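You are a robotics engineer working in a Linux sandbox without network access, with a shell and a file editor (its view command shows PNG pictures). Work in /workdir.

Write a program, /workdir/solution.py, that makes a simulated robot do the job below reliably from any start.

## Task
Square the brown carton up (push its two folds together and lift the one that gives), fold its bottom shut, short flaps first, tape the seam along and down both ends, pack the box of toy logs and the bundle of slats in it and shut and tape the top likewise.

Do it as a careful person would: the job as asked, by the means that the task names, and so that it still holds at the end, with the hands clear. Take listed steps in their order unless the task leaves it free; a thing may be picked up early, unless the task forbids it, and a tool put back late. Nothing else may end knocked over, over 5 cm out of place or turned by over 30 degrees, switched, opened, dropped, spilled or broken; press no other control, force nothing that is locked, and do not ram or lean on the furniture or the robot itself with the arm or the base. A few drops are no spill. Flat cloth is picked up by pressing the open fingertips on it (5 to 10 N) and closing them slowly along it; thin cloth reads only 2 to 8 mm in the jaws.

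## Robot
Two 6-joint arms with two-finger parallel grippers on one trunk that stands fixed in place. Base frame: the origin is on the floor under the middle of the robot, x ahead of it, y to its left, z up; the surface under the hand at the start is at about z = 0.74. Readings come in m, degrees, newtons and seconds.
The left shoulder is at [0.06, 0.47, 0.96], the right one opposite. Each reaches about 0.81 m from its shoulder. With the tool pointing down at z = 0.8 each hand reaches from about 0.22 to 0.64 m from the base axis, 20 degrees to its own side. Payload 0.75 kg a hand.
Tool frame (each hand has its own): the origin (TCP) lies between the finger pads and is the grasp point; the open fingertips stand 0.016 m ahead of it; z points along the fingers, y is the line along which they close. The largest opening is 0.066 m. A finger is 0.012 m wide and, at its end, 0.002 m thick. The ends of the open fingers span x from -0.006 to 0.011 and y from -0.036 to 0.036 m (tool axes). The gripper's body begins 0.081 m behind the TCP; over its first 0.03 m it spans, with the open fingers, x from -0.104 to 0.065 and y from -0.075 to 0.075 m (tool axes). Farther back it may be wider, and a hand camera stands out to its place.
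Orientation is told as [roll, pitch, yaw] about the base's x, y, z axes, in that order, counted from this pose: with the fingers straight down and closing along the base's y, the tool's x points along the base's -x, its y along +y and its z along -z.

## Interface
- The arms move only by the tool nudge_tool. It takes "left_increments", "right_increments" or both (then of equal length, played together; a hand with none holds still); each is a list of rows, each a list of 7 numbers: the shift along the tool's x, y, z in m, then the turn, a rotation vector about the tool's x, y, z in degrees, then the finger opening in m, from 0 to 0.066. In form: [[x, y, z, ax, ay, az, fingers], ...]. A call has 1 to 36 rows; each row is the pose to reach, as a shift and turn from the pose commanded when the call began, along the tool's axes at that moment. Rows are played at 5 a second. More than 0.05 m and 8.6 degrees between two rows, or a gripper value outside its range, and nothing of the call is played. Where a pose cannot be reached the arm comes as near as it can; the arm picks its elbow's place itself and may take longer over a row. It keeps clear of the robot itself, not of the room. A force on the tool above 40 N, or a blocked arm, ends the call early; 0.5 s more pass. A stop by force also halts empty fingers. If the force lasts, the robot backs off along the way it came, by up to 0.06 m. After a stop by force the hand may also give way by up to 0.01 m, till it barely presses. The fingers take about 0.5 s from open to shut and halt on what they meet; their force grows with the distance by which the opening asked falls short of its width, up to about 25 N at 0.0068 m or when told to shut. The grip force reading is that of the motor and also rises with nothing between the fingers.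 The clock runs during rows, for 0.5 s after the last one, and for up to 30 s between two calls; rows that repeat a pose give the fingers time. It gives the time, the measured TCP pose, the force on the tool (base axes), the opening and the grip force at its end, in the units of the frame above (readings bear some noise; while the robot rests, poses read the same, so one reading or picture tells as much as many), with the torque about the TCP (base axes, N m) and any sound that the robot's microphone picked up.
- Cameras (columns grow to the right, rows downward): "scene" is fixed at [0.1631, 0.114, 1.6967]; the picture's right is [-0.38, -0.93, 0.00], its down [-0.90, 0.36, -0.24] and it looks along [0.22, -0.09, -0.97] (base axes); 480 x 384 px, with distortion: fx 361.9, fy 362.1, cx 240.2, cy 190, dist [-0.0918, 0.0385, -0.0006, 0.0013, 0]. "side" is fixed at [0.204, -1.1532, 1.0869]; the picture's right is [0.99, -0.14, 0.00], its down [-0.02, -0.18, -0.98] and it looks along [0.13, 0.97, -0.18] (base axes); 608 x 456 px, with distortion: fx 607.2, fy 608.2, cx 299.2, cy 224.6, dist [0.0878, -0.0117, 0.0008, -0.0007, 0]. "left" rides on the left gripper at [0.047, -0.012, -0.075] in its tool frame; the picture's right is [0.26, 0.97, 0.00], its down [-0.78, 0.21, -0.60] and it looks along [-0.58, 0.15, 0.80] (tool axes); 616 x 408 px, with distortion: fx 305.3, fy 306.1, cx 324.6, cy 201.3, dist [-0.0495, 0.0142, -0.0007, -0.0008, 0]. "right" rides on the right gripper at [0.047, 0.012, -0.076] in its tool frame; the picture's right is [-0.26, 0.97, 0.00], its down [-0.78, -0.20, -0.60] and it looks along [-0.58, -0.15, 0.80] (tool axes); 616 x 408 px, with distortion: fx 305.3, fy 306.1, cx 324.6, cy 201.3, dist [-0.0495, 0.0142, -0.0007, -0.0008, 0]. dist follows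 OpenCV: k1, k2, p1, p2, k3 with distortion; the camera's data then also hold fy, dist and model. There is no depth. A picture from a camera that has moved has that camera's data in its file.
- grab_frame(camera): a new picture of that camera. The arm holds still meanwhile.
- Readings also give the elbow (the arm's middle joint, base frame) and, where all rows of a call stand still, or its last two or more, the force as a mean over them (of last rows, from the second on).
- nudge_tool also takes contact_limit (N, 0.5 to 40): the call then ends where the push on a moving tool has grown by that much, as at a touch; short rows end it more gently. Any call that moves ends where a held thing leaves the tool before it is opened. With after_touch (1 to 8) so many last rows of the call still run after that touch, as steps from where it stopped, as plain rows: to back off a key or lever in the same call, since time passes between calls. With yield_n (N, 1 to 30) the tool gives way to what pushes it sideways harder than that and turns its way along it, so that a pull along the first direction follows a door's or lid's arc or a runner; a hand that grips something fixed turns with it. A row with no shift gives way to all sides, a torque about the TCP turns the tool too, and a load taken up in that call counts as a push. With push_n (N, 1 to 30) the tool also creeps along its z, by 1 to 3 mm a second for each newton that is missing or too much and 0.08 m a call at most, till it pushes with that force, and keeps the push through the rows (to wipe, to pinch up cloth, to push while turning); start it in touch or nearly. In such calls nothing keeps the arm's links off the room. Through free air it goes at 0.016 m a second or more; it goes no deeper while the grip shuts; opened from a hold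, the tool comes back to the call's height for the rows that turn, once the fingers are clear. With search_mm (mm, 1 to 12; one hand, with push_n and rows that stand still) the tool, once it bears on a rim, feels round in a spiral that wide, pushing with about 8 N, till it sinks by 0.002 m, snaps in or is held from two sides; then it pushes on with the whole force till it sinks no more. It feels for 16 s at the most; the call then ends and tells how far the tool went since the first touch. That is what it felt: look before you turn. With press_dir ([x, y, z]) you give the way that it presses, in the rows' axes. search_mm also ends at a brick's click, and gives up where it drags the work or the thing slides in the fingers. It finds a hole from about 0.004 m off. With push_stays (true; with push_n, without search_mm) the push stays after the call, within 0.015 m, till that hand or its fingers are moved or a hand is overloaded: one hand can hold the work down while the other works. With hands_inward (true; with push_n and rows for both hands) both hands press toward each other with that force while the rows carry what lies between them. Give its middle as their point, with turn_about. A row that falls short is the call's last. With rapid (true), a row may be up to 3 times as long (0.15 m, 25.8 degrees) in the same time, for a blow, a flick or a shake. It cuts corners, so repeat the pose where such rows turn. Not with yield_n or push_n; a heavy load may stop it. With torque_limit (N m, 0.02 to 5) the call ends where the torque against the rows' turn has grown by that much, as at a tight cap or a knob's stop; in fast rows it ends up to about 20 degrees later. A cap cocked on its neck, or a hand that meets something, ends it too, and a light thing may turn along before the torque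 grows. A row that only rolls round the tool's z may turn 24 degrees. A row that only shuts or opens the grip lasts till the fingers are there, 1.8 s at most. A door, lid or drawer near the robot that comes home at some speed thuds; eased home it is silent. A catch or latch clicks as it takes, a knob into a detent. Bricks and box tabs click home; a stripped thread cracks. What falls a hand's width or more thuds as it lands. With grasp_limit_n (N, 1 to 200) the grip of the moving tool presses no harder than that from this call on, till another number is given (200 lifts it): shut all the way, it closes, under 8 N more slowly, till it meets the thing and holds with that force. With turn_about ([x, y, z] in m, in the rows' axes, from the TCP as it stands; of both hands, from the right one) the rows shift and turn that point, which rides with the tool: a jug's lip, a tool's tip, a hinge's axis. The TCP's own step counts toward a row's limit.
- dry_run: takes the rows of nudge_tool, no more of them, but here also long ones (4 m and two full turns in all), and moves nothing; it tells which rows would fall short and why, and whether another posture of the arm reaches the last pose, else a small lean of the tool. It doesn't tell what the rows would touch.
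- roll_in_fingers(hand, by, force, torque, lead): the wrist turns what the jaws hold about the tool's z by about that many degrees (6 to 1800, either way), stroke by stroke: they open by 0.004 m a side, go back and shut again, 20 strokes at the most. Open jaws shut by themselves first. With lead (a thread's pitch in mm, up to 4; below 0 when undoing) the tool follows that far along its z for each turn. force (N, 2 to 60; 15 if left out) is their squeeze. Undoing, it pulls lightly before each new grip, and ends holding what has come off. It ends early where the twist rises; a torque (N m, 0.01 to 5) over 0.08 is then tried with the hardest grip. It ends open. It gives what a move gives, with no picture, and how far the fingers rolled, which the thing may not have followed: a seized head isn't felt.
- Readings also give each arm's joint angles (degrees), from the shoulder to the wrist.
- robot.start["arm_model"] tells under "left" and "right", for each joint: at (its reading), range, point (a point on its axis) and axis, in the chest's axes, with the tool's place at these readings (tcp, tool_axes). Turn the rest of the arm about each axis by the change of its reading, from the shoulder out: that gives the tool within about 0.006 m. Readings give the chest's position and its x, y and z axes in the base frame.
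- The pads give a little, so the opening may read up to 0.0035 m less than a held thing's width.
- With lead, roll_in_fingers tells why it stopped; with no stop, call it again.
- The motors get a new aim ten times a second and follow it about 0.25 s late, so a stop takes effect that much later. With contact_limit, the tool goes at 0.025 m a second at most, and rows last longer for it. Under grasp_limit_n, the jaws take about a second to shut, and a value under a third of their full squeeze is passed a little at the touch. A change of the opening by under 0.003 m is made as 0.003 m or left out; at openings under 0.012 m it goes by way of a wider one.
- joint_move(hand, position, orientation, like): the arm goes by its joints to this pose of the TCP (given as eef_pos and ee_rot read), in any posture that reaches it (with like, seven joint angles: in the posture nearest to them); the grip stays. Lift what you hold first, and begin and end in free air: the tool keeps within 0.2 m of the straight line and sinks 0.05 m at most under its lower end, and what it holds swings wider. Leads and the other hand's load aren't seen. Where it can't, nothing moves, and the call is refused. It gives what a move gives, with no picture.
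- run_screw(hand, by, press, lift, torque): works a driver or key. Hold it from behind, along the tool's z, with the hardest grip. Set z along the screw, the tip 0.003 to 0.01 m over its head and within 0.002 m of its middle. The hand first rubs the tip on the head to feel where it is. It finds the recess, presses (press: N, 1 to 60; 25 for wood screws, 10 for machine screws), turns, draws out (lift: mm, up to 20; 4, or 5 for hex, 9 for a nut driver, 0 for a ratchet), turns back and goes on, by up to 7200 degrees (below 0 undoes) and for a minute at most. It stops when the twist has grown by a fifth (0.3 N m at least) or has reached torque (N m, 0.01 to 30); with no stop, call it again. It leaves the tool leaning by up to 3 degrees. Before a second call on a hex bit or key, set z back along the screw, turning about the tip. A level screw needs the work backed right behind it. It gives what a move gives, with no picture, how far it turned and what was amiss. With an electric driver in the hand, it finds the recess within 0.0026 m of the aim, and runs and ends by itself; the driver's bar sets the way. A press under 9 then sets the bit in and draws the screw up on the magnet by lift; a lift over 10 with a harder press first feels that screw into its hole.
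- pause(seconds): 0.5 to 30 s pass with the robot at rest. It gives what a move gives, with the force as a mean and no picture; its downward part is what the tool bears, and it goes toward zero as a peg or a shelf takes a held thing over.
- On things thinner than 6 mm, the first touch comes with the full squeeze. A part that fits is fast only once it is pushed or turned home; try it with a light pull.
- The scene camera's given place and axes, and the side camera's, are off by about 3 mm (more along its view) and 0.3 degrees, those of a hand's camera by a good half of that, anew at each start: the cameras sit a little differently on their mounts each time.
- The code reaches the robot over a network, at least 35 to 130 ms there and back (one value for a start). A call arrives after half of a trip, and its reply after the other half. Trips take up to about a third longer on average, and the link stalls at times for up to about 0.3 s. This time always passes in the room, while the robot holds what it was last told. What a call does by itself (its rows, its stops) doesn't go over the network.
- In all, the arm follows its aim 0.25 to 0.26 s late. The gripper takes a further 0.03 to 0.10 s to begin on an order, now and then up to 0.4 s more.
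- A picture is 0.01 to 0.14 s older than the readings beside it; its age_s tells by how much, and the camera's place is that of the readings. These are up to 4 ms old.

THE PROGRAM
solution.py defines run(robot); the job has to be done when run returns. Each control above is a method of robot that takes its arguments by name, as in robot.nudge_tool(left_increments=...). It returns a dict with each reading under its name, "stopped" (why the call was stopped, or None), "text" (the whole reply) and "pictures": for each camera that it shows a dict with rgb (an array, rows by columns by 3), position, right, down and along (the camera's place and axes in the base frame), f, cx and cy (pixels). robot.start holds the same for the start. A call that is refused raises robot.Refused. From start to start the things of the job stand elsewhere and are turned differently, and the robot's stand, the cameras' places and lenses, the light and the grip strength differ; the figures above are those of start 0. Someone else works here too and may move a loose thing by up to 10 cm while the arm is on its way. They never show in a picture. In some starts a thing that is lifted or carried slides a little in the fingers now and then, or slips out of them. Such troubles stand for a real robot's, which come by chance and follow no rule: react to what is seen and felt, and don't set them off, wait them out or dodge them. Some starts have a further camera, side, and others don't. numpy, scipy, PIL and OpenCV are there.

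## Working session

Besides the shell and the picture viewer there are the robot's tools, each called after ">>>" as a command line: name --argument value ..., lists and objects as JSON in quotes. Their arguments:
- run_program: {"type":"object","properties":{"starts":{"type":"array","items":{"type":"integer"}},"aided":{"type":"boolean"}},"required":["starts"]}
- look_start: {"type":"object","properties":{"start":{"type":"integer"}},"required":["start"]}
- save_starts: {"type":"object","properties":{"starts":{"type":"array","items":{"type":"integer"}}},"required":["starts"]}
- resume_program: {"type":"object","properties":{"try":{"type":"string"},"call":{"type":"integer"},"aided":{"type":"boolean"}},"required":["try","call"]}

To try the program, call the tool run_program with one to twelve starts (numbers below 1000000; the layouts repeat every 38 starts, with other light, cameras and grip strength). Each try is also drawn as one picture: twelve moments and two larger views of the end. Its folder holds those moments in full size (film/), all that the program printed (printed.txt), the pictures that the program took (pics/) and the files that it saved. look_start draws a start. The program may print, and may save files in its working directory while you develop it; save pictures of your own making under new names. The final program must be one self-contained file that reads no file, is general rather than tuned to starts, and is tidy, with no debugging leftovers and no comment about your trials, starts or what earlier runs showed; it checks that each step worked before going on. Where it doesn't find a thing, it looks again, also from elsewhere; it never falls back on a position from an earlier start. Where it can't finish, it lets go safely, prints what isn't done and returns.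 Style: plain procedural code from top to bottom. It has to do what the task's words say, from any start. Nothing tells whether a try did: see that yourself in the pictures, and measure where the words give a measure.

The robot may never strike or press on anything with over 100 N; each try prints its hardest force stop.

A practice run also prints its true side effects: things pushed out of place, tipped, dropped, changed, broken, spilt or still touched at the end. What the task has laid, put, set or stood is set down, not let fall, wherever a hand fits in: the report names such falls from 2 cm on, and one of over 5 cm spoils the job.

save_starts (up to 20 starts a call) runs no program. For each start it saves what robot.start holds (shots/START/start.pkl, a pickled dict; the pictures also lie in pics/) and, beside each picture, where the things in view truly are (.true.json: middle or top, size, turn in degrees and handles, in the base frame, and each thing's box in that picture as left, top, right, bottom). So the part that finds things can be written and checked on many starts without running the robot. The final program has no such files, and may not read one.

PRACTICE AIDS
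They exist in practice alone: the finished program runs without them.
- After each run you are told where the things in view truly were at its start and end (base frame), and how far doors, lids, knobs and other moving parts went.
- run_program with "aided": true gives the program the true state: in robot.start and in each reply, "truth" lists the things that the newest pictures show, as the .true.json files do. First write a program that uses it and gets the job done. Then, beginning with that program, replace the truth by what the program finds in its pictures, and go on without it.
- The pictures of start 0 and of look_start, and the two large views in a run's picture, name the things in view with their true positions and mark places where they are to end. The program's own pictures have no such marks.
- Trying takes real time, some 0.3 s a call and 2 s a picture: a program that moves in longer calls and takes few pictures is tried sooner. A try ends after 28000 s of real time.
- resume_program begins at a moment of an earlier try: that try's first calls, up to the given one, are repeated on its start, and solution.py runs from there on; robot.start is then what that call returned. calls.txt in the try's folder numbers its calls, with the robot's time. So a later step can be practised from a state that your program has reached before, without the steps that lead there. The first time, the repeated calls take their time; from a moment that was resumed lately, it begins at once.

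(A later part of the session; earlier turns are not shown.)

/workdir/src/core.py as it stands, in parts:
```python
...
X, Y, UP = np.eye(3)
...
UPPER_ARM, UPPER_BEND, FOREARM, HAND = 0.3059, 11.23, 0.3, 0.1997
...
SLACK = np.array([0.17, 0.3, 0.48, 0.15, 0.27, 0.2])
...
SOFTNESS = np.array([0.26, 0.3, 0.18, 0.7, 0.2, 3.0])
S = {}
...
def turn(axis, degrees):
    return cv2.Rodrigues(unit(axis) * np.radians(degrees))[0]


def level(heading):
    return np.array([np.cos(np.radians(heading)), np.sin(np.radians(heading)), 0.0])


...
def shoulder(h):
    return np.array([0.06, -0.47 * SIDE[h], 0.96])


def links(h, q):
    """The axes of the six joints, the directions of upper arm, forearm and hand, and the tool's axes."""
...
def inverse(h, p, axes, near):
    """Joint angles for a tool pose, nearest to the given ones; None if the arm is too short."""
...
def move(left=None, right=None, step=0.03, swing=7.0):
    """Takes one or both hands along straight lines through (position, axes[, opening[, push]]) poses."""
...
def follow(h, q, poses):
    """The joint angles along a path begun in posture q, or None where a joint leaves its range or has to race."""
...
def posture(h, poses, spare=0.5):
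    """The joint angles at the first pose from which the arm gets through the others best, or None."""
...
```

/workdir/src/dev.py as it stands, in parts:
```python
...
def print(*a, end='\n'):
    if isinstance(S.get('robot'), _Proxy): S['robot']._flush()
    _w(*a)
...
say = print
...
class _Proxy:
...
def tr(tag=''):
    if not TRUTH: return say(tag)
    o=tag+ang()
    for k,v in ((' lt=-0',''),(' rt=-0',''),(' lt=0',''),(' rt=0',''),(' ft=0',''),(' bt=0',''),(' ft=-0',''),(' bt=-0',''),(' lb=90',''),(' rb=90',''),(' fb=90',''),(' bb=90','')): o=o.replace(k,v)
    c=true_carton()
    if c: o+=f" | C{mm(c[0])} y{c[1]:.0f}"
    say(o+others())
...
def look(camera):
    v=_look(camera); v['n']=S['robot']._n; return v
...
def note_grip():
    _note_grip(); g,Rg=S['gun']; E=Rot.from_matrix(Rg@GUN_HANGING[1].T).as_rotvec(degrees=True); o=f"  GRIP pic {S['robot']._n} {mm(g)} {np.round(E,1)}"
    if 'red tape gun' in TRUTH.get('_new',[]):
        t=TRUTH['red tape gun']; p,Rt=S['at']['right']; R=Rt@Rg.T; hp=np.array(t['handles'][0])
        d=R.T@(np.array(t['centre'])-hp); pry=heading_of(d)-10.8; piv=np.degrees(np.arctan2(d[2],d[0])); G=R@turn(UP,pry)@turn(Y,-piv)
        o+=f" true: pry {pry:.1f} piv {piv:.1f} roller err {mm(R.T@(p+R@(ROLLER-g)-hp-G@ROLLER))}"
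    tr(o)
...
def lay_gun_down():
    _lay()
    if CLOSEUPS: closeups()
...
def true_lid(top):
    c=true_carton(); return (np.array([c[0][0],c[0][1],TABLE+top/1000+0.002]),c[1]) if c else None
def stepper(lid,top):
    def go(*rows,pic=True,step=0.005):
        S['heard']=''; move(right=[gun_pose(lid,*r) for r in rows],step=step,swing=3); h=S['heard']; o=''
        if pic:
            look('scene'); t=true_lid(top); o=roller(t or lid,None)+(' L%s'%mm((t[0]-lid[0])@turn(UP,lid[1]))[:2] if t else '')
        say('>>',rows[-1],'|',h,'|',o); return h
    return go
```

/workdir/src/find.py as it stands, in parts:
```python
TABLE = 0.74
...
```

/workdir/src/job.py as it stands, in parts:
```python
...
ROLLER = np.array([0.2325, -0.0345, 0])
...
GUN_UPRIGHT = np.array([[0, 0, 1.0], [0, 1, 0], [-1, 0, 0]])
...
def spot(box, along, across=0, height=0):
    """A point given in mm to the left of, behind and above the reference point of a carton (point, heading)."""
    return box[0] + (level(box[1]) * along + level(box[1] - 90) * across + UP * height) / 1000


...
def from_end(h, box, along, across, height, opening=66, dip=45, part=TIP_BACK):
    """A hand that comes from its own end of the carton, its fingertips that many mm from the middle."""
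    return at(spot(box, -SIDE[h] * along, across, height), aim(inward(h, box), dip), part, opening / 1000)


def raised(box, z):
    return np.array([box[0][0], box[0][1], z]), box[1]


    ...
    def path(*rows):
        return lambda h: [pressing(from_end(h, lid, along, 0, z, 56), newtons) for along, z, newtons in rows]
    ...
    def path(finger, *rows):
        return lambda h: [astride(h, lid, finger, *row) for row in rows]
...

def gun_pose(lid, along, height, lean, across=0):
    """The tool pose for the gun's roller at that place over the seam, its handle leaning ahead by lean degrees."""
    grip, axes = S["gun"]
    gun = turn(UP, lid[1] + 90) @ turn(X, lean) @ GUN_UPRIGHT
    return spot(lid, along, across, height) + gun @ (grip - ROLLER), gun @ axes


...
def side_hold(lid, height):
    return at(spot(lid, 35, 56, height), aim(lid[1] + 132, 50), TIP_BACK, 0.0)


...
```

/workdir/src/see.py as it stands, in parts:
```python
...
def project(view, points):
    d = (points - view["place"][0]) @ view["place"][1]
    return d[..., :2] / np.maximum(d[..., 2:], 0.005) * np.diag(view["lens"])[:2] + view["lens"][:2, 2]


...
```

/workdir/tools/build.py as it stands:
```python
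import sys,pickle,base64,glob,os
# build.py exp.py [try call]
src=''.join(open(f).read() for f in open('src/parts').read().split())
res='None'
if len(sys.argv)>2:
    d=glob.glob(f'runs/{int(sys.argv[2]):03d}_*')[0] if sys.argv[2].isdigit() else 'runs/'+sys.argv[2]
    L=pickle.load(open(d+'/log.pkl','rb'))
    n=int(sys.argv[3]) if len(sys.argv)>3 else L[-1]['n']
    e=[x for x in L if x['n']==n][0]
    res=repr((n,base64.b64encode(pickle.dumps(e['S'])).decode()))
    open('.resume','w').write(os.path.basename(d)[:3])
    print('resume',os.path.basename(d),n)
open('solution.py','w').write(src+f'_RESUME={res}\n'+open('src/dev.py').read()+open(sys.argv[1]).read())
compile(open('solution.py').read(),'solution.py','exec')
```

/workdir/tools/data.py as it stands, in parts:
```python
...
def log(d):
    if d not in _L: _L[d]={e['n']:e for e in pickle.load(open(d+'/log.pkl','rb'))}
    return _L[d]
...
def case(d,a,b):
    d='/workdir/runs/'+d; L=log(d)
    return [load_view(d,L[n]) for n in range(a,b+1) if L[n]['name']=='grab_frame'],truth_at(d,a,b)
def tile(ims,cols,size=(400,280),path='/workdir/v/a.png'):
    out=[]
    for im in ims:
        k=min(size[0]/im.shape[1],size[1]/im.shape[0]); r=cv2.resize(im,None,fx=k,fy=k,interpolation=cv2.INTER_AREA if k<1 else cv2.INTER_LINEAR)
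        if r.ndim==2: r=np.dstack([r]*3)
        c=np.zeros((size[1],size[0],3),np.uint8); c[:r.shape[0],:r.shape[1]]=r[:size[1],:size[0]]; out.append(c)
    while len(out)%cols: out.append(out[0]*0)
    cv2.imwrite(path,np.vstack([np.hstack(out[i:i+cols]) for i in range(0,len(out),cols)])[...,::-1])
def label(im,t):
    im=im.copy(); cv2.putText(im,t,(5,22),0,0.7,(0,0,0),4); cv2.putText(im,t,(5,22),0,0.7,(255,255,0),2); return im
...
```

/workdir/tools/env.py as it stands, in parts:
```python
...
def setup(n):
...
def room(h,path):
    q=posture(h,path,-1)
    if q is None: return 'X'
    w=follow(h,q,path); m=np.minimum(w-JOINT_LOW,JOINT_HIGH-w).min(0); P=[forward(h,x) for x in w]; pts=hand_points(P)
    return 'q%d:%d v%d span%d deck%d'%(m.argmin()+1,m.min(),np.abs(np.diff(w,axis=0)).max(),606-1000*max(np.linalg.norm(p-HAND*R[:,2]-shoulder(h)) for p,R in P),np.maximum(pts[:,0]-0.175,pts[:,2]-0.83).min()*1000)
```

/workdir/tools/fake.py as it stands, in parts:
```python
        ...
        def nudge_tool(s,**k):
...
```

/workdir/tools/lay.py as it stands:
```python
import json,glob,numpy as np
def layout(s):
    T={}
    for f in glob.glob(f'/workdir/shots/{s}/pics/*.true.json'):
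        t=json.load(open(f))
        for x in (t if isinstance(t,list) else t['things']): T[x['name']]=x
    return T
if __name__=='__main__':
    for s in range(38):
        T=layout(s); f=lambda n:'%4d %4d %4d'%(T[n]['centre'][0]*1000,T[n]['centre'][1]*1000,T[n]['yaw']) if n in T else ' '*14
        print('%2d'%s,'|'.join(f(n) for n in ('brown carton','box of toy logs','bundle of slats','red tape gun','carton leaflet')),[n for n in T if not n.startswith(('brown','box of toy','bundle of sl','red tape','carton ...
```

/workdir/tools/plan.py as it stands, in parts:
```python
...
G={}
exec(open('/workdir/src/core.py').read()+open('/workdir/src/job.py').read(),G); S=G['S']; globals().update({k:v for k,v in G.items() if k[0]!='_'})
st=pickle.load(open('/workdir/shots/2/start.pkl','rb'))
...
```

View /workdir/v/a.png

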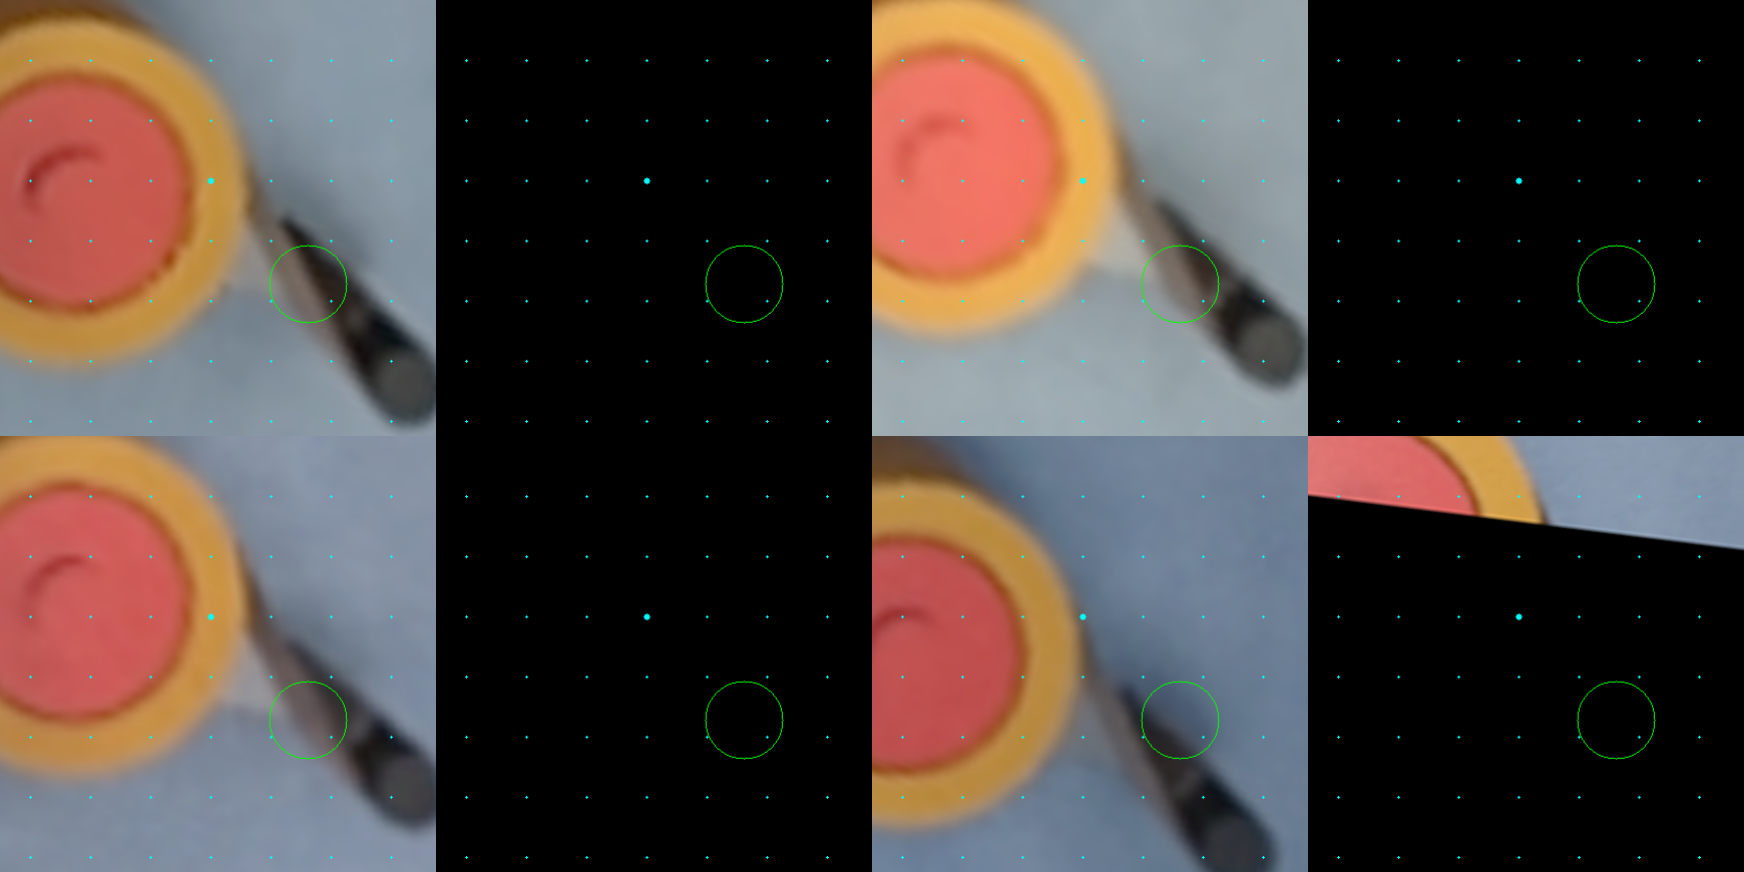

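```bash
cd /workdir && python3 - <<'E'
import sys; sys.path.insert(0,'tools')
from data import *
for d in sorted(glob.glob('runs/089_*'))+glob.glob('runs/081_start2')+glob.glob('runs/08[2-5]_start2')[:1]:
    L=log(d); g=[e['reply']['right_grasp_force'] for e in L.values() if 'right_gripper_width' in e['reply'] and 0.02<e['reply']['right_gripper_width']<0.023 and e['S']['load']['right'] is not None]
    print(d, np.round(np.percentile(g,[10,50,90]),1) if g else None)
L=log('runs/089_start0')
for n in range(96,116):
    r=L[n]['reply']
    if 'right_moment' in r: print(n,r['right_ft_force'],r['right_moment'],r['right_gripper_width'],r['right_grasp_force'],r.get('heard'))
E
grep -E 'FIND carton162' runs/089_start15/log.txt | head -4 | cut -c1-170; grep -E 'FIND carton162' runs/089_start7/log.txt | head -4 | cut -c1-170; cat tools/env.py
```

```text
runs/089_start0 [24.7 24.9 25.3]
runs/089_start10 None
runs/089_start15 [29.6 30.  30.4]
runs/089_start18 [24.7 25.  25.4]
runs/089_start20 None
runs/089_start28 [32.5 33.  33.4]
runs/089_start32 None
runs/089_start33 [26.6 27.  27.4]
runs/089_start4 [32.7 33.1 33.4]
runs/089_start5 [32.7 33.  33.5]
runs/089_start7 [25.7 26.1 26.4]
runs/089_start9 None
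runs/081_start2 [26.7 27.  27.4]
runs/083_start2 [26.6 26.9 27.4]
96 [-10.9, 1.4, -3.1] [-0.36, -0.24, -0.1] 0.0217 24.9 None
97 [14.9, -5.9, -6.3] [-0.37, -0.31, 0.26] 0.0218 25.2 rip
98 [11.7, 0.9, -1.7] [0.03, 0.05, 0.12] 0.0218 24.9 None
99 [8.7, 2.3, 3.9] [0.13, 0.41, 0.08] 0.0218 25.3 snap, rip
100 [7.5, 2.9, 4.6] [0.1, 0.45, 0.05] 0.0217 24.7 rip, rip, rip
101 [6.6, 2.7, 3.0] [0.23, 0.3, 0.05] 0.0217 24.7 None
102 [4.9, 2.6, 2.6] [0.21, 0.26, 0.08] 0.0217 24.9 None
103 [-2.4, -6.1, 1.0] [0.32, 0.42, 0.03] 0.0217 25.3 rip, rip, rip
104 [0.6, -10.9, -7.6] [0.32, 0.24, 0.17] 0.0218 24.9 None
105 [2.9, -18.6, -4.7] [0.38, 0.38, 0.22] 0.0218 25.5 None
106 [-6.1, 24.0, -4.9] [0.42, 0.22, -0.17] 0.0218 24.9 None
107 [-7.5, 23.2, -3.7] [0.49, 0.24, -0.17] 0.022 24.7 rip
108 [-5.5, 15.5, -3.8] [0.5, 0.24, -0.18] 0.0224 24.9 None
109 [-5.1, 20.3, -5.1] [0.44, 0.24, -0.21] 0.0225 25.6 None
110 [-5.0, 20.5, -5.4] [0.5, 0.29, -0.21] 0.0228 25.2 None
111 [-5.0, 19.9, -5.8] [0.58, 0.26, -0.18] 0.0234 25.1 None
112 [-1.0, 13.3, -2.1] [0.16, 0.08, -0.14] 0.023 25.2 snap
113 [-0.7, 1.2, -9.4] [0.26, -0.08, 0.1] 0.023 24.9 None
114 [-11.3, 0.4, -10.3] [-0.06, -0.23, -0.12] 0.0218 24.9 None
  FIND carton162 pics 24-26 [91/6/51 85/12/31 57/14/45] 1.7s -> None || logs[375 195 761 173   0] slats[575 217 755 176   0] gun[ 438 -400  769   -7    0] leaflet[685 -37
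  FIND carton162 pics 38-40 [95/2/50 76/16/54 79/15/44] 1.7s -> None ||
  FIND carton162 pics 57-59 [98/0/54 96/1/47 96/0/16] 1.4s -> None || bb=0 rb=0 lw=85 | C[400 -79 814] y104
  FIND carton162 pics 74-76 [87/2/4 93/2/0 93/3/0] 1.7s -> [ 364 -138] y136 w80 f[-1  0  1] err[-1  4] 0.7 || bb=0 fb=0 lb=0 rb=0 | C[ 366 -142  856] y135
  FIND carton162 pics 24-26 [68/26/43 54/31/40 96/1/29] 2.1s -> None || bb=0 rb=-0 | C[ 440 -178  746] y79 logs[344 132 761 112   0] slats[537 120 755 -79   0] gun[ 506 -
  FIND carton162 pics 38-40 [69/25/44 56/29/41 96/1/32] 1.9s -> None || bb=0 rb=0 | C[ 440 -176  746] y84
  FIND carton162 pics 57-59 [97/0/44 95/1/42 98/0/41] 1.5s -> None || bb=0 rb=0 | C[ 446 -158  814] y84
  FIND carton162 pics 77-79 [82/1/0 95/1/2 94/1/2] 1.6s -> [ 357 -138] y135 w77 f[-1 -1  2] err[ 1 -1] -0.4 || bb=0 fb=0 lb=0 rb=0 | C[ 356 -136  856] y135
import sys,pickle,os,numpy as np
sys.path.insert(0,'/workdir/tools')
from lay import layout
np.set_printoptions(precision=3,suppress=True,linewidth=200)
G=globals()
exec(''.join(open('/workdir/'+f).read() for f in open('/workdir/src/parts').read().split()))
class R0: start=pickle.load(open('/workdir/shots/2/start.pkl','rb'))
def setup(n):
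    begin(R0); T={**layout(2),'red tape gun':layout(8)['red tape gun'],**layout(n)}
    if os.path.exists('/workdir/tools/extra.pkl'): T.update(pickle.load(open('/workdir/tools/extra.pkl','rb')).get(n,{}))
    t=T['carton leaflet']; ax=turn(UP,t['yaw']+90)@LEAFLET_AXES
    S['things']['leaflet']=(np.array(t['centre'])+ax[:,2]*-0.02,ax,np.array([.44,.33,.1]))
    for name in SIZES: note_thing(name,(np.array(T[name]['centre']),T[name]['yaw']))
    note_thing(GUN,(np.array(T['red tape gun']['handles'][0]),T['red tape gun']['yaw']))
    S['work']=(np.array([0.362,-0.138,TABLE]),134); S['gun']=GUN_HANGING
    t=T['brown carton']; return T,(np.array([*t['centre'][:2],0.74]),t['yaw']%180)
def mm(v): return np.round(np.asarray(v)*1000).astype(int)
def near(points):
    d={n:(np.abs((points-c)@a)-s/2).max(1).min() for n,(c,a,s) in S['things'].items()}; k=min(d,key=d.get); return '%s%d'%(k[-5:],d[k]*1000)
def room(h,path):
    q=posture(h,path,-1)
    if q is None: return 'X'
    w=follow(h,q,path); m=np.minimum(w-JOINT_LOW,JOINT_HIGH-w).min(0); P=[forward(h,x) for x in w]; pts=hand_points(P)
    return 'q%d:%d v%d span%d deck%d'%(m.argmin()+1,m.min(),np.abs(np.diff(w,axis=0)).max(),606-1000*max(np.linalg.norm(p-HAND*R[:,2]-shoulder(h)) for p,R in P),np.maximum(pts[:,0]-0.175,pts[:,2]-0.83).min()*1000)
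```

```bash
cd /workdir && python3 - <<'E'
import re
s=open('src/job.py').read()
s=s.replace('''def gun_pose(lid, along, height, lean, across=0):
    """The tool pose for the gun's roller at that place over the seam, its handle leaning ahead by lean degrees."""
    grip, axes = S["gun"]
    gun = turn(UP, lid[1] + 90) @ turn(X, lean) @ GUN_UPRIGHT
    return spot(lid, along, across, height) + gun @ (grip - ROLLER), gun @ axes
''','''def gun_pose(lid, along, height, lean, steer=0, yaw=0, across=0):
    """The tool pose for the gun's roller at that place over the seam, its handle leaning ahead by lean degrees."""
    grip, axes = S["gun"]
    gun = turn(UP, lid[1] + 90 + yaw) @ turn(Y, -steer) @ turn(X, lean) @ GUN_UPRIGHT
    return spot(lid, along, across, height) + gun @ (grip - ROLLER), gun @ axes
''')
open('src/job.py','w').write(s)
E
cat > tools/r3.py <<'E'
from env import *
setup(2)
for work in ((0.352,-0.142,131),(0.362,-0.138,134),(0.362,-0.13,138),(0.395,-0.145,134)):
  for top in (92,162):
    lid=(np.array([*work[:2],TABLE+top/1000+0.002]),work[2]); print(work,top)
    for lean,st,yw in ((68,0,0),(76,10,0),(80,20,0),(80,20,8),(85,20,8),(85,30,8),(85,30,14),(85,0,0),(90,10,0)):
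        if top==92 and st<20 and lean>80 or top==162 and st>20: continue
        path=[gun_pose(lid,-175,60,-25),gun_pose(lid,100,0,-10),gun_pose(lid,114,-5,lean,st,yw),gun_pose(lid,108,-40,lean,st,yw)]
        print('   ',lean,st,yw,room('right',path))
E
cd tools && python3 r3.py; grep -h -i 'out of reach\|short' ../runs/08[2-5]_start2/log.txt | cut -c1-330 | head -5
```

```text
(0.352, -0.142, 131) 92
    68 0 0 q2:10 v15 span33 deck15
    76 10 0 X
    80 20 0 X
    80 20 8 q2:4 v12 span27 deck-21
    85 20 8 q2:1 v12 span27 deck-44
    85 30 8 X
    85 30 14 q2:8 v10 span45 deck-39
(0.352, -0.142, 131) 162
    68 0 0 q2:16 v11 span25 deck85
    76 10 0 q2:0 v21 span0 deck63
    80 20 0 X
    80 20 8 q2:11 v9 span23 deck48
    85 20 8 q2:9 v9 span26 deck25
    85 0 0 X
    90 10 0 X
(0.362, -0.138, 134) 92
    68 0 0 q2:13 v15 span48 deck15
    76 10 0 q2:3 v14 span20 deck-6
    80 20 0 X
    80 20 8 q2:8 v12 span42 deck-21
    85 20 8 q2:5 v12 span43 deck-44
    85 30 8 q2:4 v11 span31 deck-39
    85 30 14 q2:11 v10 span62 deck-39
(0.362, -0.138, 134) 162
    68 0 0 q2:20 v11 span40 deck85
    76 10 0 q2:10 v10 span15 deck63
    80 20 0 X
    80 20 8 q2:16 v9 span38 deck48
    85 20 8 q2:13 v9 span42 deck25
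    85 0 0 q2:3 v11 span21 deck14
    90 10 0 X
(0.362, -0.13, 138) 92
    68 0 0 q2:17 v15 span64 deck15
    76 10 0 q2:8 v14 span36 deck-6
    80 20 0 q2:2 v13 span20 deck-21
    80 20 8 q2:12 v12 span59 deck-21
    85 20 8 q2:9 v12 span61 deck-44
    85 30 8 q2:8 v11 span48 deck-39
    85 30 14 q2:14 v10 span69 deck-39
(0.362, -0.13, 138) 162
    68 0 0 q2:24 v11 span35 deck85
    76 10 0 q2:15 v10 span31 deck63
    80 20 0 q2:9 v9 span16 deck48
    80 20 8 q2:20 v9 span35 deck48
    85 20 8 q2:17 v9 span35 deck25
    85 0 0 q2:8 v11 span35 deck14
    90 10 0 q2:5 v10 span30 deck-2
(0.395, -0.145, 134) 92
    68 0 0 q2:16 v15 span59 deck15
    76 10 0 q2:6 v14 span30 deck-6
    80 20 0 q2:0 v12 span13 deck-21
    80 20 8 q2:11 v12 span54 deck-21
    85 20 8 q2:8 v12 span55 deck-44
    85 30 8 q2:7 v11 span42 deck-39
    85 30 14 q2:13 v10 span60 deck-39
(0.395, -0.145, 134) 162
    68 0 0 q2:22 v11 span27 deck85
    76 10 0 q2:13 v10 span25 deck63
    80 20 0 q2:7 v11 span9 deck48
    80 20 8 q2:18 v9 span27 deck48
    85 20 8 q2:16 v9 span27 deck25
    85 0 0 q2:7 v11 span27 deck14
    90 10 0 q2:3 v10 span25 deck-2
```

```bash
cd /workdir && grep -l stepper exp/*.py | tail -4; cat $(grep -l stepper exp/*.py | tail -1); grep -n -B6 -A3 '^#90 ' runs/081_start2/log.txt | cut -c1-170; python3 - <<'E'
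import sys; sys.path.insert(0,'tools')
from data import *
fs=['runs/089_start4/film/'+f for f in sorted(os.listdir('runs/089_start4/film'))]
print(fs, cv2.imread(fs[0]).shape)
E
```

```text
exp/m2.py
exp/m3.py
CLOSEUPS=True
def experiment(robot):
    look('scene'); tr('start'); lid=true_lid(162); note_grip(); go=stepper(lid,162)
    go((-160,10,-40),(-145,-46,-52),step=0.015)
    go((-108,-46,-52)); go((-101,-44,-52))
    for z in (-30,-15,0): go((-100,z,-52))
    go((-102,10,-50)); go((-103,20,-35)); go((-102,18,-22)); go((-99,6,-14)); go((-94,0,-10)); go((-80,-2,-10),(-5,-2,-10))
    move(left=[from_end("left", lid, 60, 0, 30), from_end("left", lid, 80, 30, 40, 0), side_hold(lid, 40)], step=0.012, swing=5)
    move(left=side_hold(lid, -20), step=0.006)
    go((90,-2,-10)); go((106,0,0)); go((116,-2,10),(117,-4,25),(116,0,65)); go((114,2,75))
    for r in ((106,4,75),(100,6,75),(94,8,75),(90,8,75),(90,-4,75),(90,-16,75),(90,-28,75),(92,-32,60),(96,-36,45),(98,-38,38),(100,-40,32),(101,-41,27),(102,-42,22)):
        if 'snap' in go(r): break
    go((135,-38,22),(140,50,15),step=0.01)
    go((60,80,0),(-170,90,-20),step=0.025)
    move(left=[side_hold(lid, 40), from_end("left", lid, 170, 0, 120, 66, 50)], step=0.02)
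    lay_gun_down()
80-  FIND gun pics 84-85 [83/6/0 80/5/0] -> [ 359 -383] y-1 err[-4  0] 0.4
81-#86 t177 | r [392 -395 938] e[-1 1 0] a0.2 F[8 4 -1] w64.1
82-#87 t180 | r [395 -384 759] e[0 -1 1] a0.3 F[-5 -1 6] w64.1
83-#88 t182 | r [396 -385 759] e[2 -1 1] a0.5 F[-5 -3 6] w21.8
84-#89 t187 | r [392 -396 1037] e[0 0 -1] a0.2 F[2  0 -10] w21.8
85--- tape_seam
86:#90 t193 | r [567 -325 1126] e[0 -1 -2] a0.2 F[2 -1 1] w21.8
87-  GRIP pic 92 [33  2 -7] [-0.   0.3 -0.4] true: pry -0.3 piv -1.2 roller err [1 2 4] bt=3 lw=91 | C[ 355 -132  856] y136 gun[ 554 -321 1066  135   91]
88-#93 t197 | r [586 -347 969] e[1 -1 0] a0.4 F[3 0 0] w21.8
89-  GRIP pic 95 [31  1 -9] [-0.   0.4 -1.5] true: pry -1.0 piv -1.1 roller err [3 5 6] bt=3 lw=91 | C[ 355 -132  856] y136 gun[ 557 -328  918  135   91]
['runs/089_start4/film/00_0s.png', 'runs/089_start4/film/01_44s.png', 'runs/089_start4/film/02_68s.png', 'runs/089_start4/film/03_120s.png', 'runs/089_start4/film/04_191s.png', 'runs/089_start4/film/05_249s.png', 'runs/089_start4/film/06_358s.png', 'runs/089_start4/film/07_420s.png', 'runs/089_start4/film/08_471s.png', 'runs/089_start4/film/09_543s.png', 'runs/089_start4/film/10_573s.png', 'runs/089_start4/film/11_659s.png'] (400, 640, 3)
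```

```bash
cd /workdir && cat > exp/p1.py <<'E'
def dry(pose):
    q=inverse('right',*pose,S['goal']['right'])
    q=posture('right',[gun_pose(LID,100,0,-10),pose],-1)
    if q is None: return 'X'
    p0,r0=S['sent']['right']; p,R=pose
    r=S['robot']._r.dry_run(right_increments=[[*map(float,r0.T@(p-p0)),*map(float,Rot.from_matrix(r0.T@R).as_rotvec(degrees=True)),0.0]])
    S['robot']._n+=1
    return r['text'][:230].replace('\n',' / ')
def experiment(robot):
    global LID
    look('scene'); tr('start'); lid=LID=true_lid(162); note_grip(); go=stepper(lid,162)
    def dab(along,*o):
        go((along,40,-10,*o),step=0.015,pic=False); go((along,14,-10,*o),pic=False)
        for z in (10,7,4,1,-2,-6):
            if 'rip' in go((along,z,-10,*o),pic=z<8): break
        else: go((along+6,-4,-10,*o))
        go((along,40,-10,*o),pic=False)
    def show():
        go((-190,90,-30),step=0.02,pic=False); look('scene'); say('SHOW',S['robot']._n)
    dab(-89); show()
    dab(-40,0,32); show()
    dab(-40,0,20); show()
    dab(-5,14,0); show()
    go((-100,100,0),(60,110,30),(150,110,60),step=0.02,pic=False)
    for work in ((0.362,-0.138,134),):
        up=(np.array([*work[:2],TABLE+0.094]),work[2])
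        for o in ((72,0,0),(76,0,0),(80,0,8),(84,0,8),(88,0,8),(80,20,8),(85,20,8)): say(o,dry(gun_pose(up,114,-38,*o)))
    look('side'); look('scene'); look('left')
E
python3 tools/build.py exp/p1.py 081_start2 90
```

```text
resume 081_start2 90
```

>>> resume_program --try "081_start2" --call 90 --aided true

```text
start 2: the program ran to its end; ended at 246 s after 45 calls; force stops 0; side effects: order carton back bottom is still touched; order carton front bottom is still touched; tape gun is still touched; picture: runs/091_start2/film.png
truly, at the start (base frame, m): brown carton middle [0.437, -0.01, 0.742], turned -90.0 degrees; box of toy logs middle [0.446, 0.238, 0.761], turned 2.0 degrees; brown carton inside top [0.397, -0.01, 0.813], turned -90.0 degrees; bundle of slats middle [0.542, 0.18, 0.755], turned 0.0 degrees; brown carton front bottom flap middle [0.356, -0.01, 0.742], turned to 0.0 degrees (shut 90.0, open 0.0); brown carton left bottom flap middle [0.36, 0.025, 0.748], turned to 0.0 degrees (shut 90.0, open 0.0); brown carton back bottom flap middle [0.356, -0.15, 0.751], turned to 0.0 degrees (shut 90.0, open 0.0); brown carton left wall middle [0.437, 0.025, 0.748], turned to 2.0 degrees (shut 90.0, open 0.0); brown carton back wall middle [0.437, -0.15, 0.751], turned to 178.0 degrees (shut 90.0, open 0.0); brown carton left top flap middle [0.514, 0.025, 0.748], turned to 0.0 degrees (shut 90.0, open 0.0); brown carton front top flap middle [0.518, -0.01, 0.742], turned to 0.0 degrees (shut 90.0, open 0.0); brown carton back top flap middle [0.518, -0.15, 0.751], turned to 0.0 degrees (shut 90.0, open 0.0); red tape gun middle [0.456, -0.364, 0.769], turned 0.0 degrees; carton leaflet middle [0.741, -0.08, 0.873],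 turned -90.0 degrees
truly, at the end (base frame, m): brown carton middle [0.306, -0.188, 0.856], turned -44.0 degrees; box of toy logs middle [0.446, 0.238, 0.761], turned 2.0 degrees; brown carton inside top [0.356, -0.136, 0.896], turned -44.0 degrees; bundle of slats middle [0.542, 0.18, 0.755], turned 0.0 degrees; brown carton left bottom flap middle [0.303, -0.084, 0.898], turned to 90.0 degrees (shut 90.0, open 0.0); brown carton back bottom flap middle [0.377, -0.106, 0.902], turned to 90.3 degrees (shut 90.0, open 0.0); brown carton front bottom flap middle [0.331, -0.162, 0.902], turned to 90.3 degrees (shut 90.0, open 0.0); brown carton left wall middle [0.277, -0.06, 0.856], turned to 92.3 degrees (shut 90.0, open 0.0); red tape gun middle [0.573, -0.344, 1.089], turned 139.0 degrees; brown carton back wall middle [0.401, -0.08, 0.856], turned to 87.7 degrees (shut 90.0, open 0.0); brown carton right bottom flap middle [0.404, -0.184, 0.898], turned to 90.0 degrees (shut 90.0, open 0.0); brown carton left top flap middle [0.277, -0.06, 0.779], turned to -0.0 degrees (shut 90.0, open 0.0); brown carton back top flap middle [0.4, -0.081, 0.775], turned to 2.1 degrees (shut 90.0, open 0.0); brown carton right wall middle [0.431, -0.208, 0.856], turned to 92.3 degrees (shut 90.0, open 0.0); carton leaflet middle [0.741, -0.08, 0.873], turned -90.0 degrees
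truly, parts that move: brown carton front bottom flap turns from 90 (shut) to 0 (open) degrees: 0 at the start, 0 to 90.3 on the way, 90.3 at the end; brown carton left bottom flap turns from 90 (shut) to 0 (open) degrees: 0 at the start, 0 to 90 on the way, 90 at the end; brown carton back bottom flap turns from 90 (shut) to 0 (open) degrees: 0 at the start, 0 to 90.3 on the way, 90.3 at the end; brown carton left wall turns from 90 (shut) to 0 (open) degrees: 2 at the start, 2 to 92.3 on the way, 92.3 at the end; brown carton back wall turns from 90 (shut) to 0 (open) degrees: 178 at the start, 87.7 to 178 on the way, 87.7 at the end; brown carton left top flap turns from 90 (shut) to 0 (open) degrees: 0 at the start, 0 to 0 on the way, -0 at the end; brown carton front top flap turns from 90 (shut) to 0 (open) degrees: 0 at the start, 0 to 0 on the way, 0 at the end; brown carton back top flap turns from 90 (shut) to 0 (open) degrees: 0 at the start, 0 to 2.5 on the way, 2.1 at the end
```

```bash
cd /workdir && grep -v '^#' runs/091_start2/log.txt | cut -c1-210; tail -5 runs/091_start2/log.txt | cut -c1-200
```

```text
start bt=2 lw=92 | C[ 354 -134  856] y136 logs[446 238 761   2   0] slats[542 180 755   0   0] gun[ 554 -322 1067  136   90] leaflet[741 -80 873 -90   0]
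  GRIP pic 93 [35  1 -8] [0.  0.3 0.1] true: pry 0.6 piv -0.8 roller err [-1  0  4] bt=2 lw=92 | C[ 354 -134  856] y136
>> (-89, 40, -10) |  | 
>> (-89, 14, -10) |  | 
>> (-89, 10, -10) |  | 
>> (-89, 7, -10) | rip | pic 98 roller [-85   8  14] read [-85   6  15] lean -10 pry 0 piv -0 L[0 0]
>> (-89, 40, -10) |  | 
>> (-190, 90, -30) | snap | 
SHOW 101
>> (-40, 40, -10, 0, 32) |  | 
>> (-40, 14, -10, 0, 32) |  | 
>> (-40, 10, -10, 0, 32) |  | 
>> (-40, 7, -10, 0, 32) |  | pic 106 roller [-37   2  15] read [-37   2  15] lean -8 pry 0 piv 0 L[0 0]
>> (-40, 4, -10, 0, 32) |  | pic 108 roller [-35   4  15] read [-37   2  15] lean -9 pry -0 piv 0 L[0 0]
>> (-40, 1, -10, 0, 32) |  | pic 110 roller [-35   4  15] read [-35   4  15] lean -9 pry -0 piv 0 L[0 0]
>> (-40, -2, -10, 0, 32) |  | pic 112 roller [-32   3  14] read [-33   5  14] lean -9 pry -1 piv 1 L[0 0]
>> (-40, -6, -10, 0, 32) |  | pic 114 roller [-30   1  15] read [-32   7  13] lean -10 pry -1 piv 2 L[0 0]
>> (-34, -4, -10, 0, 32) |  | pic 116 roller [-30   1  14] read [-30   6  14] lean -9 pry -1 piv 2 L[0 0]
>> (-40, 40, -10, 0, 32) |  | 
>> (-190, 90, -30) |  | 
SHOW 119
>> (-40, 40, -10, 0, 20) |  | 
>> (-40, 14, -10, 0, 20) |  | 
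>> (-40, 10, -10, 0, 20) |  | 
>> (-40, 7, -10, 0, 20) | rip | pic 124 roller [-35  -1  15] read [-37   1  15] lean -10 pry -1 piv 1 L[0 0]
>> (-40, 40, -10, 0, 20) |  | 
>> (-190, 90, -30) | snap | 
SHOW 127
>> (-5, 40, -10, 14, 0) |  | 
>> (-5, 14, -10, 14, 0) |  | 
>> (-5, 10, -10, 14, 0) |  | 
>> (-5, 7, -10, 14, 0) | rip | pic 132 roller [ 1  0 18] read [-1  3 16] lean -11 pry -0 piv 1 L[0 0]
>> (-5, 40, -10, 14, 0) |  | 
>> (-190, 90, -30) | snap | 
SHOW 135
Traceback (most recent call last):
  File "solution.py", line 1365, in run
    experiment(px)
    ~~~~~~~~~~^^^^
  File "solution.py", line 1510, in experiment
    go((-100,100,0),(60,110,30),(150,110,60),step=0.02,pic=False)
    ~~^^^^^^^^^^^^^^^^^^^^^^^^^^^^^^^^^^^^^^^^^^^^^^^^^^^^^^^^^^^
  File "solution.py", line 1482, in go
    S['heard']=''; move(right=[gun_pose(lid,*r) for r in rows],step=step,swing=3); h=S['heard']; o=''
                   ~~~~^^^^^^^^^^^^^^^^^^^^^^^^^^^^^^^^^^^^^^^^^^^^^^^^^^^^^^^^^^
  File "solution.py", line 228, in move
    rows = {h: plan_rows(h, poses[h]) for h in paths}
               ~~~~~~~~~^^^^^^^^^^^^^
  File "solution.py", line 174, in plan_rows
    raise Unfinished(f"the {h} hand can't reach {np.round(p, 3)}")
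<run_path>.Unfinished: the right hand can't reach [0.14  0.082 1.143]

               ~~~~~~~~~^^^^^^^^^^^^^
  File "solution.py", line 174, in plan_rows
    raise Unfinished(f"the {h} hand can't reach {np.round(p, 3)}")
<run_path>.Unfinished: the right hand can't reach [0.14  0.082 1.143]
```

```bash
cd /workdir && cat > tools/lidv.py <<'E'
import sys; sys.path.insert(0,'/workdir/tools')
from data import *
def lidv(d,n,box,top,k=3):
    v=case(d,n,n)[0][0]; lid=raised(box,TABLE+top/1000+0.002); xs=np.arange(130,-130,-1/k); ys=np.arange(50,-50,-1/k)
    A,B=np.meshgrid(xs,ys); P=lid[0]+(A[...,None]*level(lid[1])+B[...,None]*level(lid[1]-90))/1000
    im=cv2.remap(v['rgb'],project(v,P).astype(np.float32),None,cv2.INTER_CUBIC)
    for x in range(-120,121,10): cv2.line(im,(int((130-x)*k),0),(int((130-x)*k),8+10*(x%50==0)),(0,0,255),1)
    return label(im,str(n))
if __name__=='__main__':
    tile([lidv(sys.argv[1],int(n),(np.array([0.354,-0.134,TABLE]),136),162) for n in sys.argv[2:]],2,(780,300))
E
python3 tools/lidv.py 091_start2 101 135
cat > tools/comp.py <<'E'
from env import *
setup(2)
def comp(lid,row,n):
    path=[gun_pose(lid,-175,60,-25),gun_pose(lid,*row)] if row[0]<0 else [gun_pose(lid,-175,60,-25),gun_pose(lid,100,0,-10),gun_pose(lid,*row)]
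    q=follow('right',posture('right',path,-1),path)[-1]; J,l,R=links('right',q); P=shoulder('right')+np.cumsum(np.array([[0],[UPPER_ARM],[FOREARM]])*np.vstack([l[:1],l[:2]]),0)
    p=spot(lid,row[0],0,row[1]); Jv=np.cross(J,p-P[[0,0,1,2,2,2]]); C=Jv.T@np.diag(np.radians(SOFTNESS))@Jv; B=np.array([level(lid[1]),level(lid[1]-90),UP])
    print(row,'mm/N',B@C@n*1000,'slack mm',np.abs(Jv@n)@np.radians(SLACK)*1000)
lid=(np.array([0.354,-0.134,0.904]),136); a=level(136)
comp(lid,(-89,14,-10),UP); comp(lid,(80,14,-10),UP); comp(lid,(-122,-39,-56),a); comp(lid,(-122,-39,-72),a); comp(lid,(122,-20,72),a); comp(lid,(122,-20,84,0,8),a)
E
cd tools; python3 comp.py
```

```text
(-89, 14, -10) mm/N [0.569 0.815 1.745] slack mm 6.111311171008038
(80, 14, -10) mm/N [0.697 0.764 1.881] slack mm 6.866517598725467
(-122, -39, -56) mm/N [1.417 0.107 0.442] slack mm 4.780543458486655
(-122, -39, -72) mm/N [ 1.122 -0.04   0.016] slack mm 3.9477552317246256
(122, -20, 72) mm/N [ 1.357 -0.068 -0.475] slack mm 4.226877705288949
(122, -20, 84, 0, 8) mm/N [ 1.24   0.093 -0.072] slack mm 4.239769778733225
```

View /workdir/v/a.png

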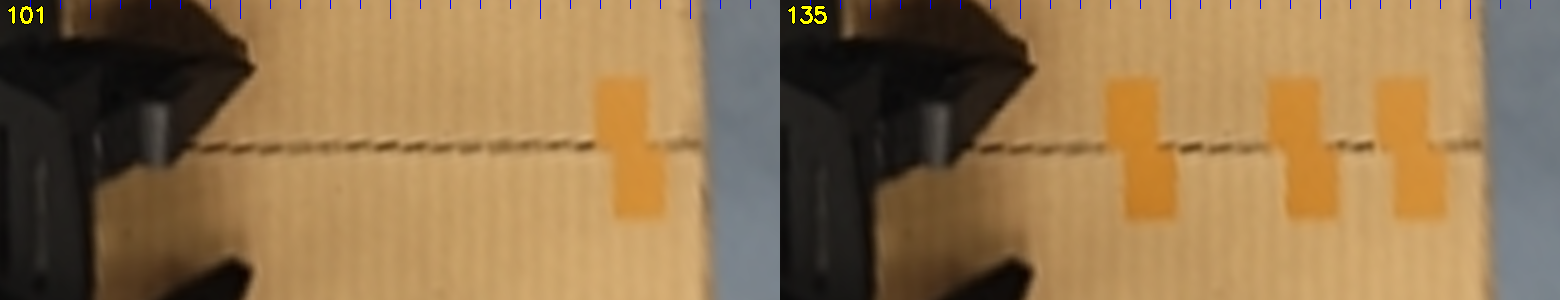

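```bash
cd /workdir && cat > exp/p2.py <<'E'
CLOSEUPS=True
def dry(pose):
    p0,r0=S['sent']['right']; p,R=pose
    r=S['robot']._r.dry_run(right_increments=[[*map(float,r0.T@(p-p0)),*map(float,Rot.from_matrix(r0.T@R).as_rotvec(degrees=True)),0.0]])
    S['robot']._n+=1
    return r['text'][:260].replace('\n',' / ')
def rd(lid):
    R=S['at']['right'][1]@S['gun'][1].T; p=S['at']['right'][0]+R@(ROLLER-S['gun'][0])-lid[0]; return p@level(lid[1])*1000
def experiment(robot):
    look('scene'); tr('start'); lid=true_lid(162); note_grip(); go=stepper(lid,162)
    robot.nudge_tool(right_increments=[[0,0,0,0,0,0,0.0]]*3,grasp_limit_n=23)
    go((-160,10,-40),(-145,-48,-56),step=0.015)
    go((-114,-48,-56)); a=rd(lid)+10; go((a,-48,-56)); go((a,-30,-62)); go((a,-14,-70)); go((a,-2,-72))
    go((a-4,16,-60),(-100,24,-30),(-90,22,-10)); go((-90,-2,-10,0,0,-4)); go((-108,-2,-10,0,0,-4)); go((-108,22,-10),(-90,22,-10),(-90,-2,-10,0,0,-4)); go((-5,-2,-10,0,0,-6))
    move(left=[from_end("left", lid, 60, 0, 30), from_end("left", lid, 80, 30, 40, 0), side_hold(lid, 40)], step=0.012, swing=5)
    move(left=side_hold(lid, -20), step=0.006)
    go((90,-2,-10,0,0,-7)); go((104,-2,0,0,0,-5)); go((116,-2,10),(122,-6,25),(128,-10,72))
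    up=(np.array([0.362,-0.138,TABLE+0.094]),134)
    for o in ((68,0,0),(72,0,0),(76,0,8),(80,0,8),(84,0,8),(88,0,8),(80,15,8),(85,15,8),(80,-15,8)): say(o,dry(gun_pose(up,114,-38,*o)))
    look('side'); look('left')
    o=(80,0,8)
    go((128,-14,*o)); go((114,-14,*o)); a=rd(lid)-10; go((a,-14,*o)); go((a,-30,*o)); go((a,-48,*o)); go((a+2,-50,45),(a+2,-50,28))
    go((135,-38,22),(140,50,15),step=0.01)
    go((60,80,0),(-170,90,-20),step=0.025)
    move(left=[side_hold(lid, 40), from_end("left", lid, 170, 0, 120, 66, 50)], step=0.02)
    lay_gun_down()
E
python3 tools/build.py exp/p2.py 081_start2 90
```

```text
resume 081_start2 90
```

>>> resume_program --try "081_start2" --call 90 --aided true

```text
start 2: the program ran to its end; ended at 255 s after 46 calls; force stops 0; side effects: order carton back bottom is still touched; tape gun is still touched; picture: runs/092_start2/film.png
truly, at the start (base frame, m): brown carton middle [0.437, -0.01, 0.742], turned -90.0 degrees; box of toy logs middle [0.446, 0.238, 0.761], turned 2.0 degrees; brown carton inside top [0.397, -0.01, 0.813], turned -90.0 degrees; bundle of slats middle [0.542, 0.18, 0.755], turned 0.0 degrees; brown carton front bottom flap middle [0.356, -0.01, 0.742], turned to 0.0 degrees (shut 90.0, open 0.0); brown carton left bottom flap middle [0.36, 0.025, 0.748], turned to 0.0 degrees (shut 90.0, open 0.0); brown carton back bottom flap middle [0.356, -0.15, 0.751], turned to 0.0 degrees (shut 90.0, open 0.0); brown carton left wall middle [0.437, 0.025, 0.748], turned to 2.0 degrees (shut 90.0, open 0.0); brown carton back wall middle [0.437, -0.15, 0.751], turned to 178.0 degrees (shut 90.0, open 0.0); brown carton left top flap middle [0.514, 0.025, 0.748], turned to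 0.0 degrees (shut 90.0, open 0.0); brown carton front top flap middle [0.518, -0.01, 0.742], turned to 0.0 degrees (shut 90.0, open 0.0); brown carton back top flap middle [0.518, -0.15, 0.751], turned to 0.0 degrees (shut 90.0, open 0.0); red tape gun middle [0.456, -0.364, 0.769], turned 0.0 degrees; carton leaflet middle [0.741, -0.08, 0.873], turned -90.0 degrees
truly, at the end (base frame, m): brown carton middle [0.303, -0.189, 0.856], turned -44.0 degrees; box of toy logs middle [0.446, 0.238, 0.761], turned 2.0 degrees; brown carton inside top [0.353, -0.137, 0.896], turned -44.0 degrees; bundle of slats middle [0.542, 0.18, 0.755], turned 0.0 degrees; brown carton back bottom flap middle [0.374, -0.107, 0.902], turned to 90.3 degrees (shut 90.0, open 0.0); brown carton back wall middle [0.399, -0.082, 0.856], turned to 87.7 degrees (shut 90.0, open 0.0); brown carton left bottom flap middle [0.301, -0.085, 0.898], turned to 90.0 degrees (shut 90.0, open 0.0); red tape gun middle [0.179, 0.034, 0.982], turned -44.0 degrees; brown carton front bottom flap middle [0.328, -0.163, 0.902], turned to 90.3 degrees (shut 90.0, open 0.0); brown carton left wall middle [0.274, -0.061, 0.856], turned to 92.3 degrees (shut 90.0, open 0.0); brown carton right bottom flap middle [0.401, -0.186, 0.898], turned to 90.0 degrees (shut 90.0, open 0.0); brown carton back top flap middle [0.399, -0.082, 0.775], turned to -0.4 degrees (shut 90.0, open 0.0); brown carton right wall middle [0.428, -0.209, 0.856], turned to 92.3 degrees (shut 90.0, open 0.0); brown carton left top flap middle [0.274, -0.061, 0.779], turned to -0.0 degrees (shut 90.0, open 0.0); carton leaflet middle [0.741, -0.08, 0.873], turned -90.0 degrees
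truly, parts that move: brown carton front bottom flap turns from 90 (shut) to 0 (open) degrees: 0 at the start, 0 to 90.3 on the way, 90.3 at the end; brown carton left bottom flap turns from 90 (shut) to 0 (open) degrees: 0 at the start, 0 to 90 on the way, 90 at the end; brown carton back bottom flap turns from 90 (shut) to 0 (open) degrees: 0 at the start, 0 to 90.3 on the way, 90.3 at the end; brown carton left wall turns from 90 (shut) to 0 (open) degrees: 2 at the start, 2 to 92.3 on the way, 92.3 at the end; brown carton back wall turns from 90 (shut) to 0 (open) degrees: 178 at the start, 87.7 to 178 on the way, 87.7 at the end; brown carton left top flap turns from 90 (shut) to 0 (open) degrees: 0 at the start, 0 to 0 on the way, -0 at the end; brown carton front top flap turns from 90 (shut) to 0 (open) degrees: 0 at the start, 0 to 0 on the way, 0 at the end; brown carton back top flap turns from 90 (shut) to 0 (open) degrees: 0 at the start, -0.4 to 2.5 on the way, -0.4 at the end
```

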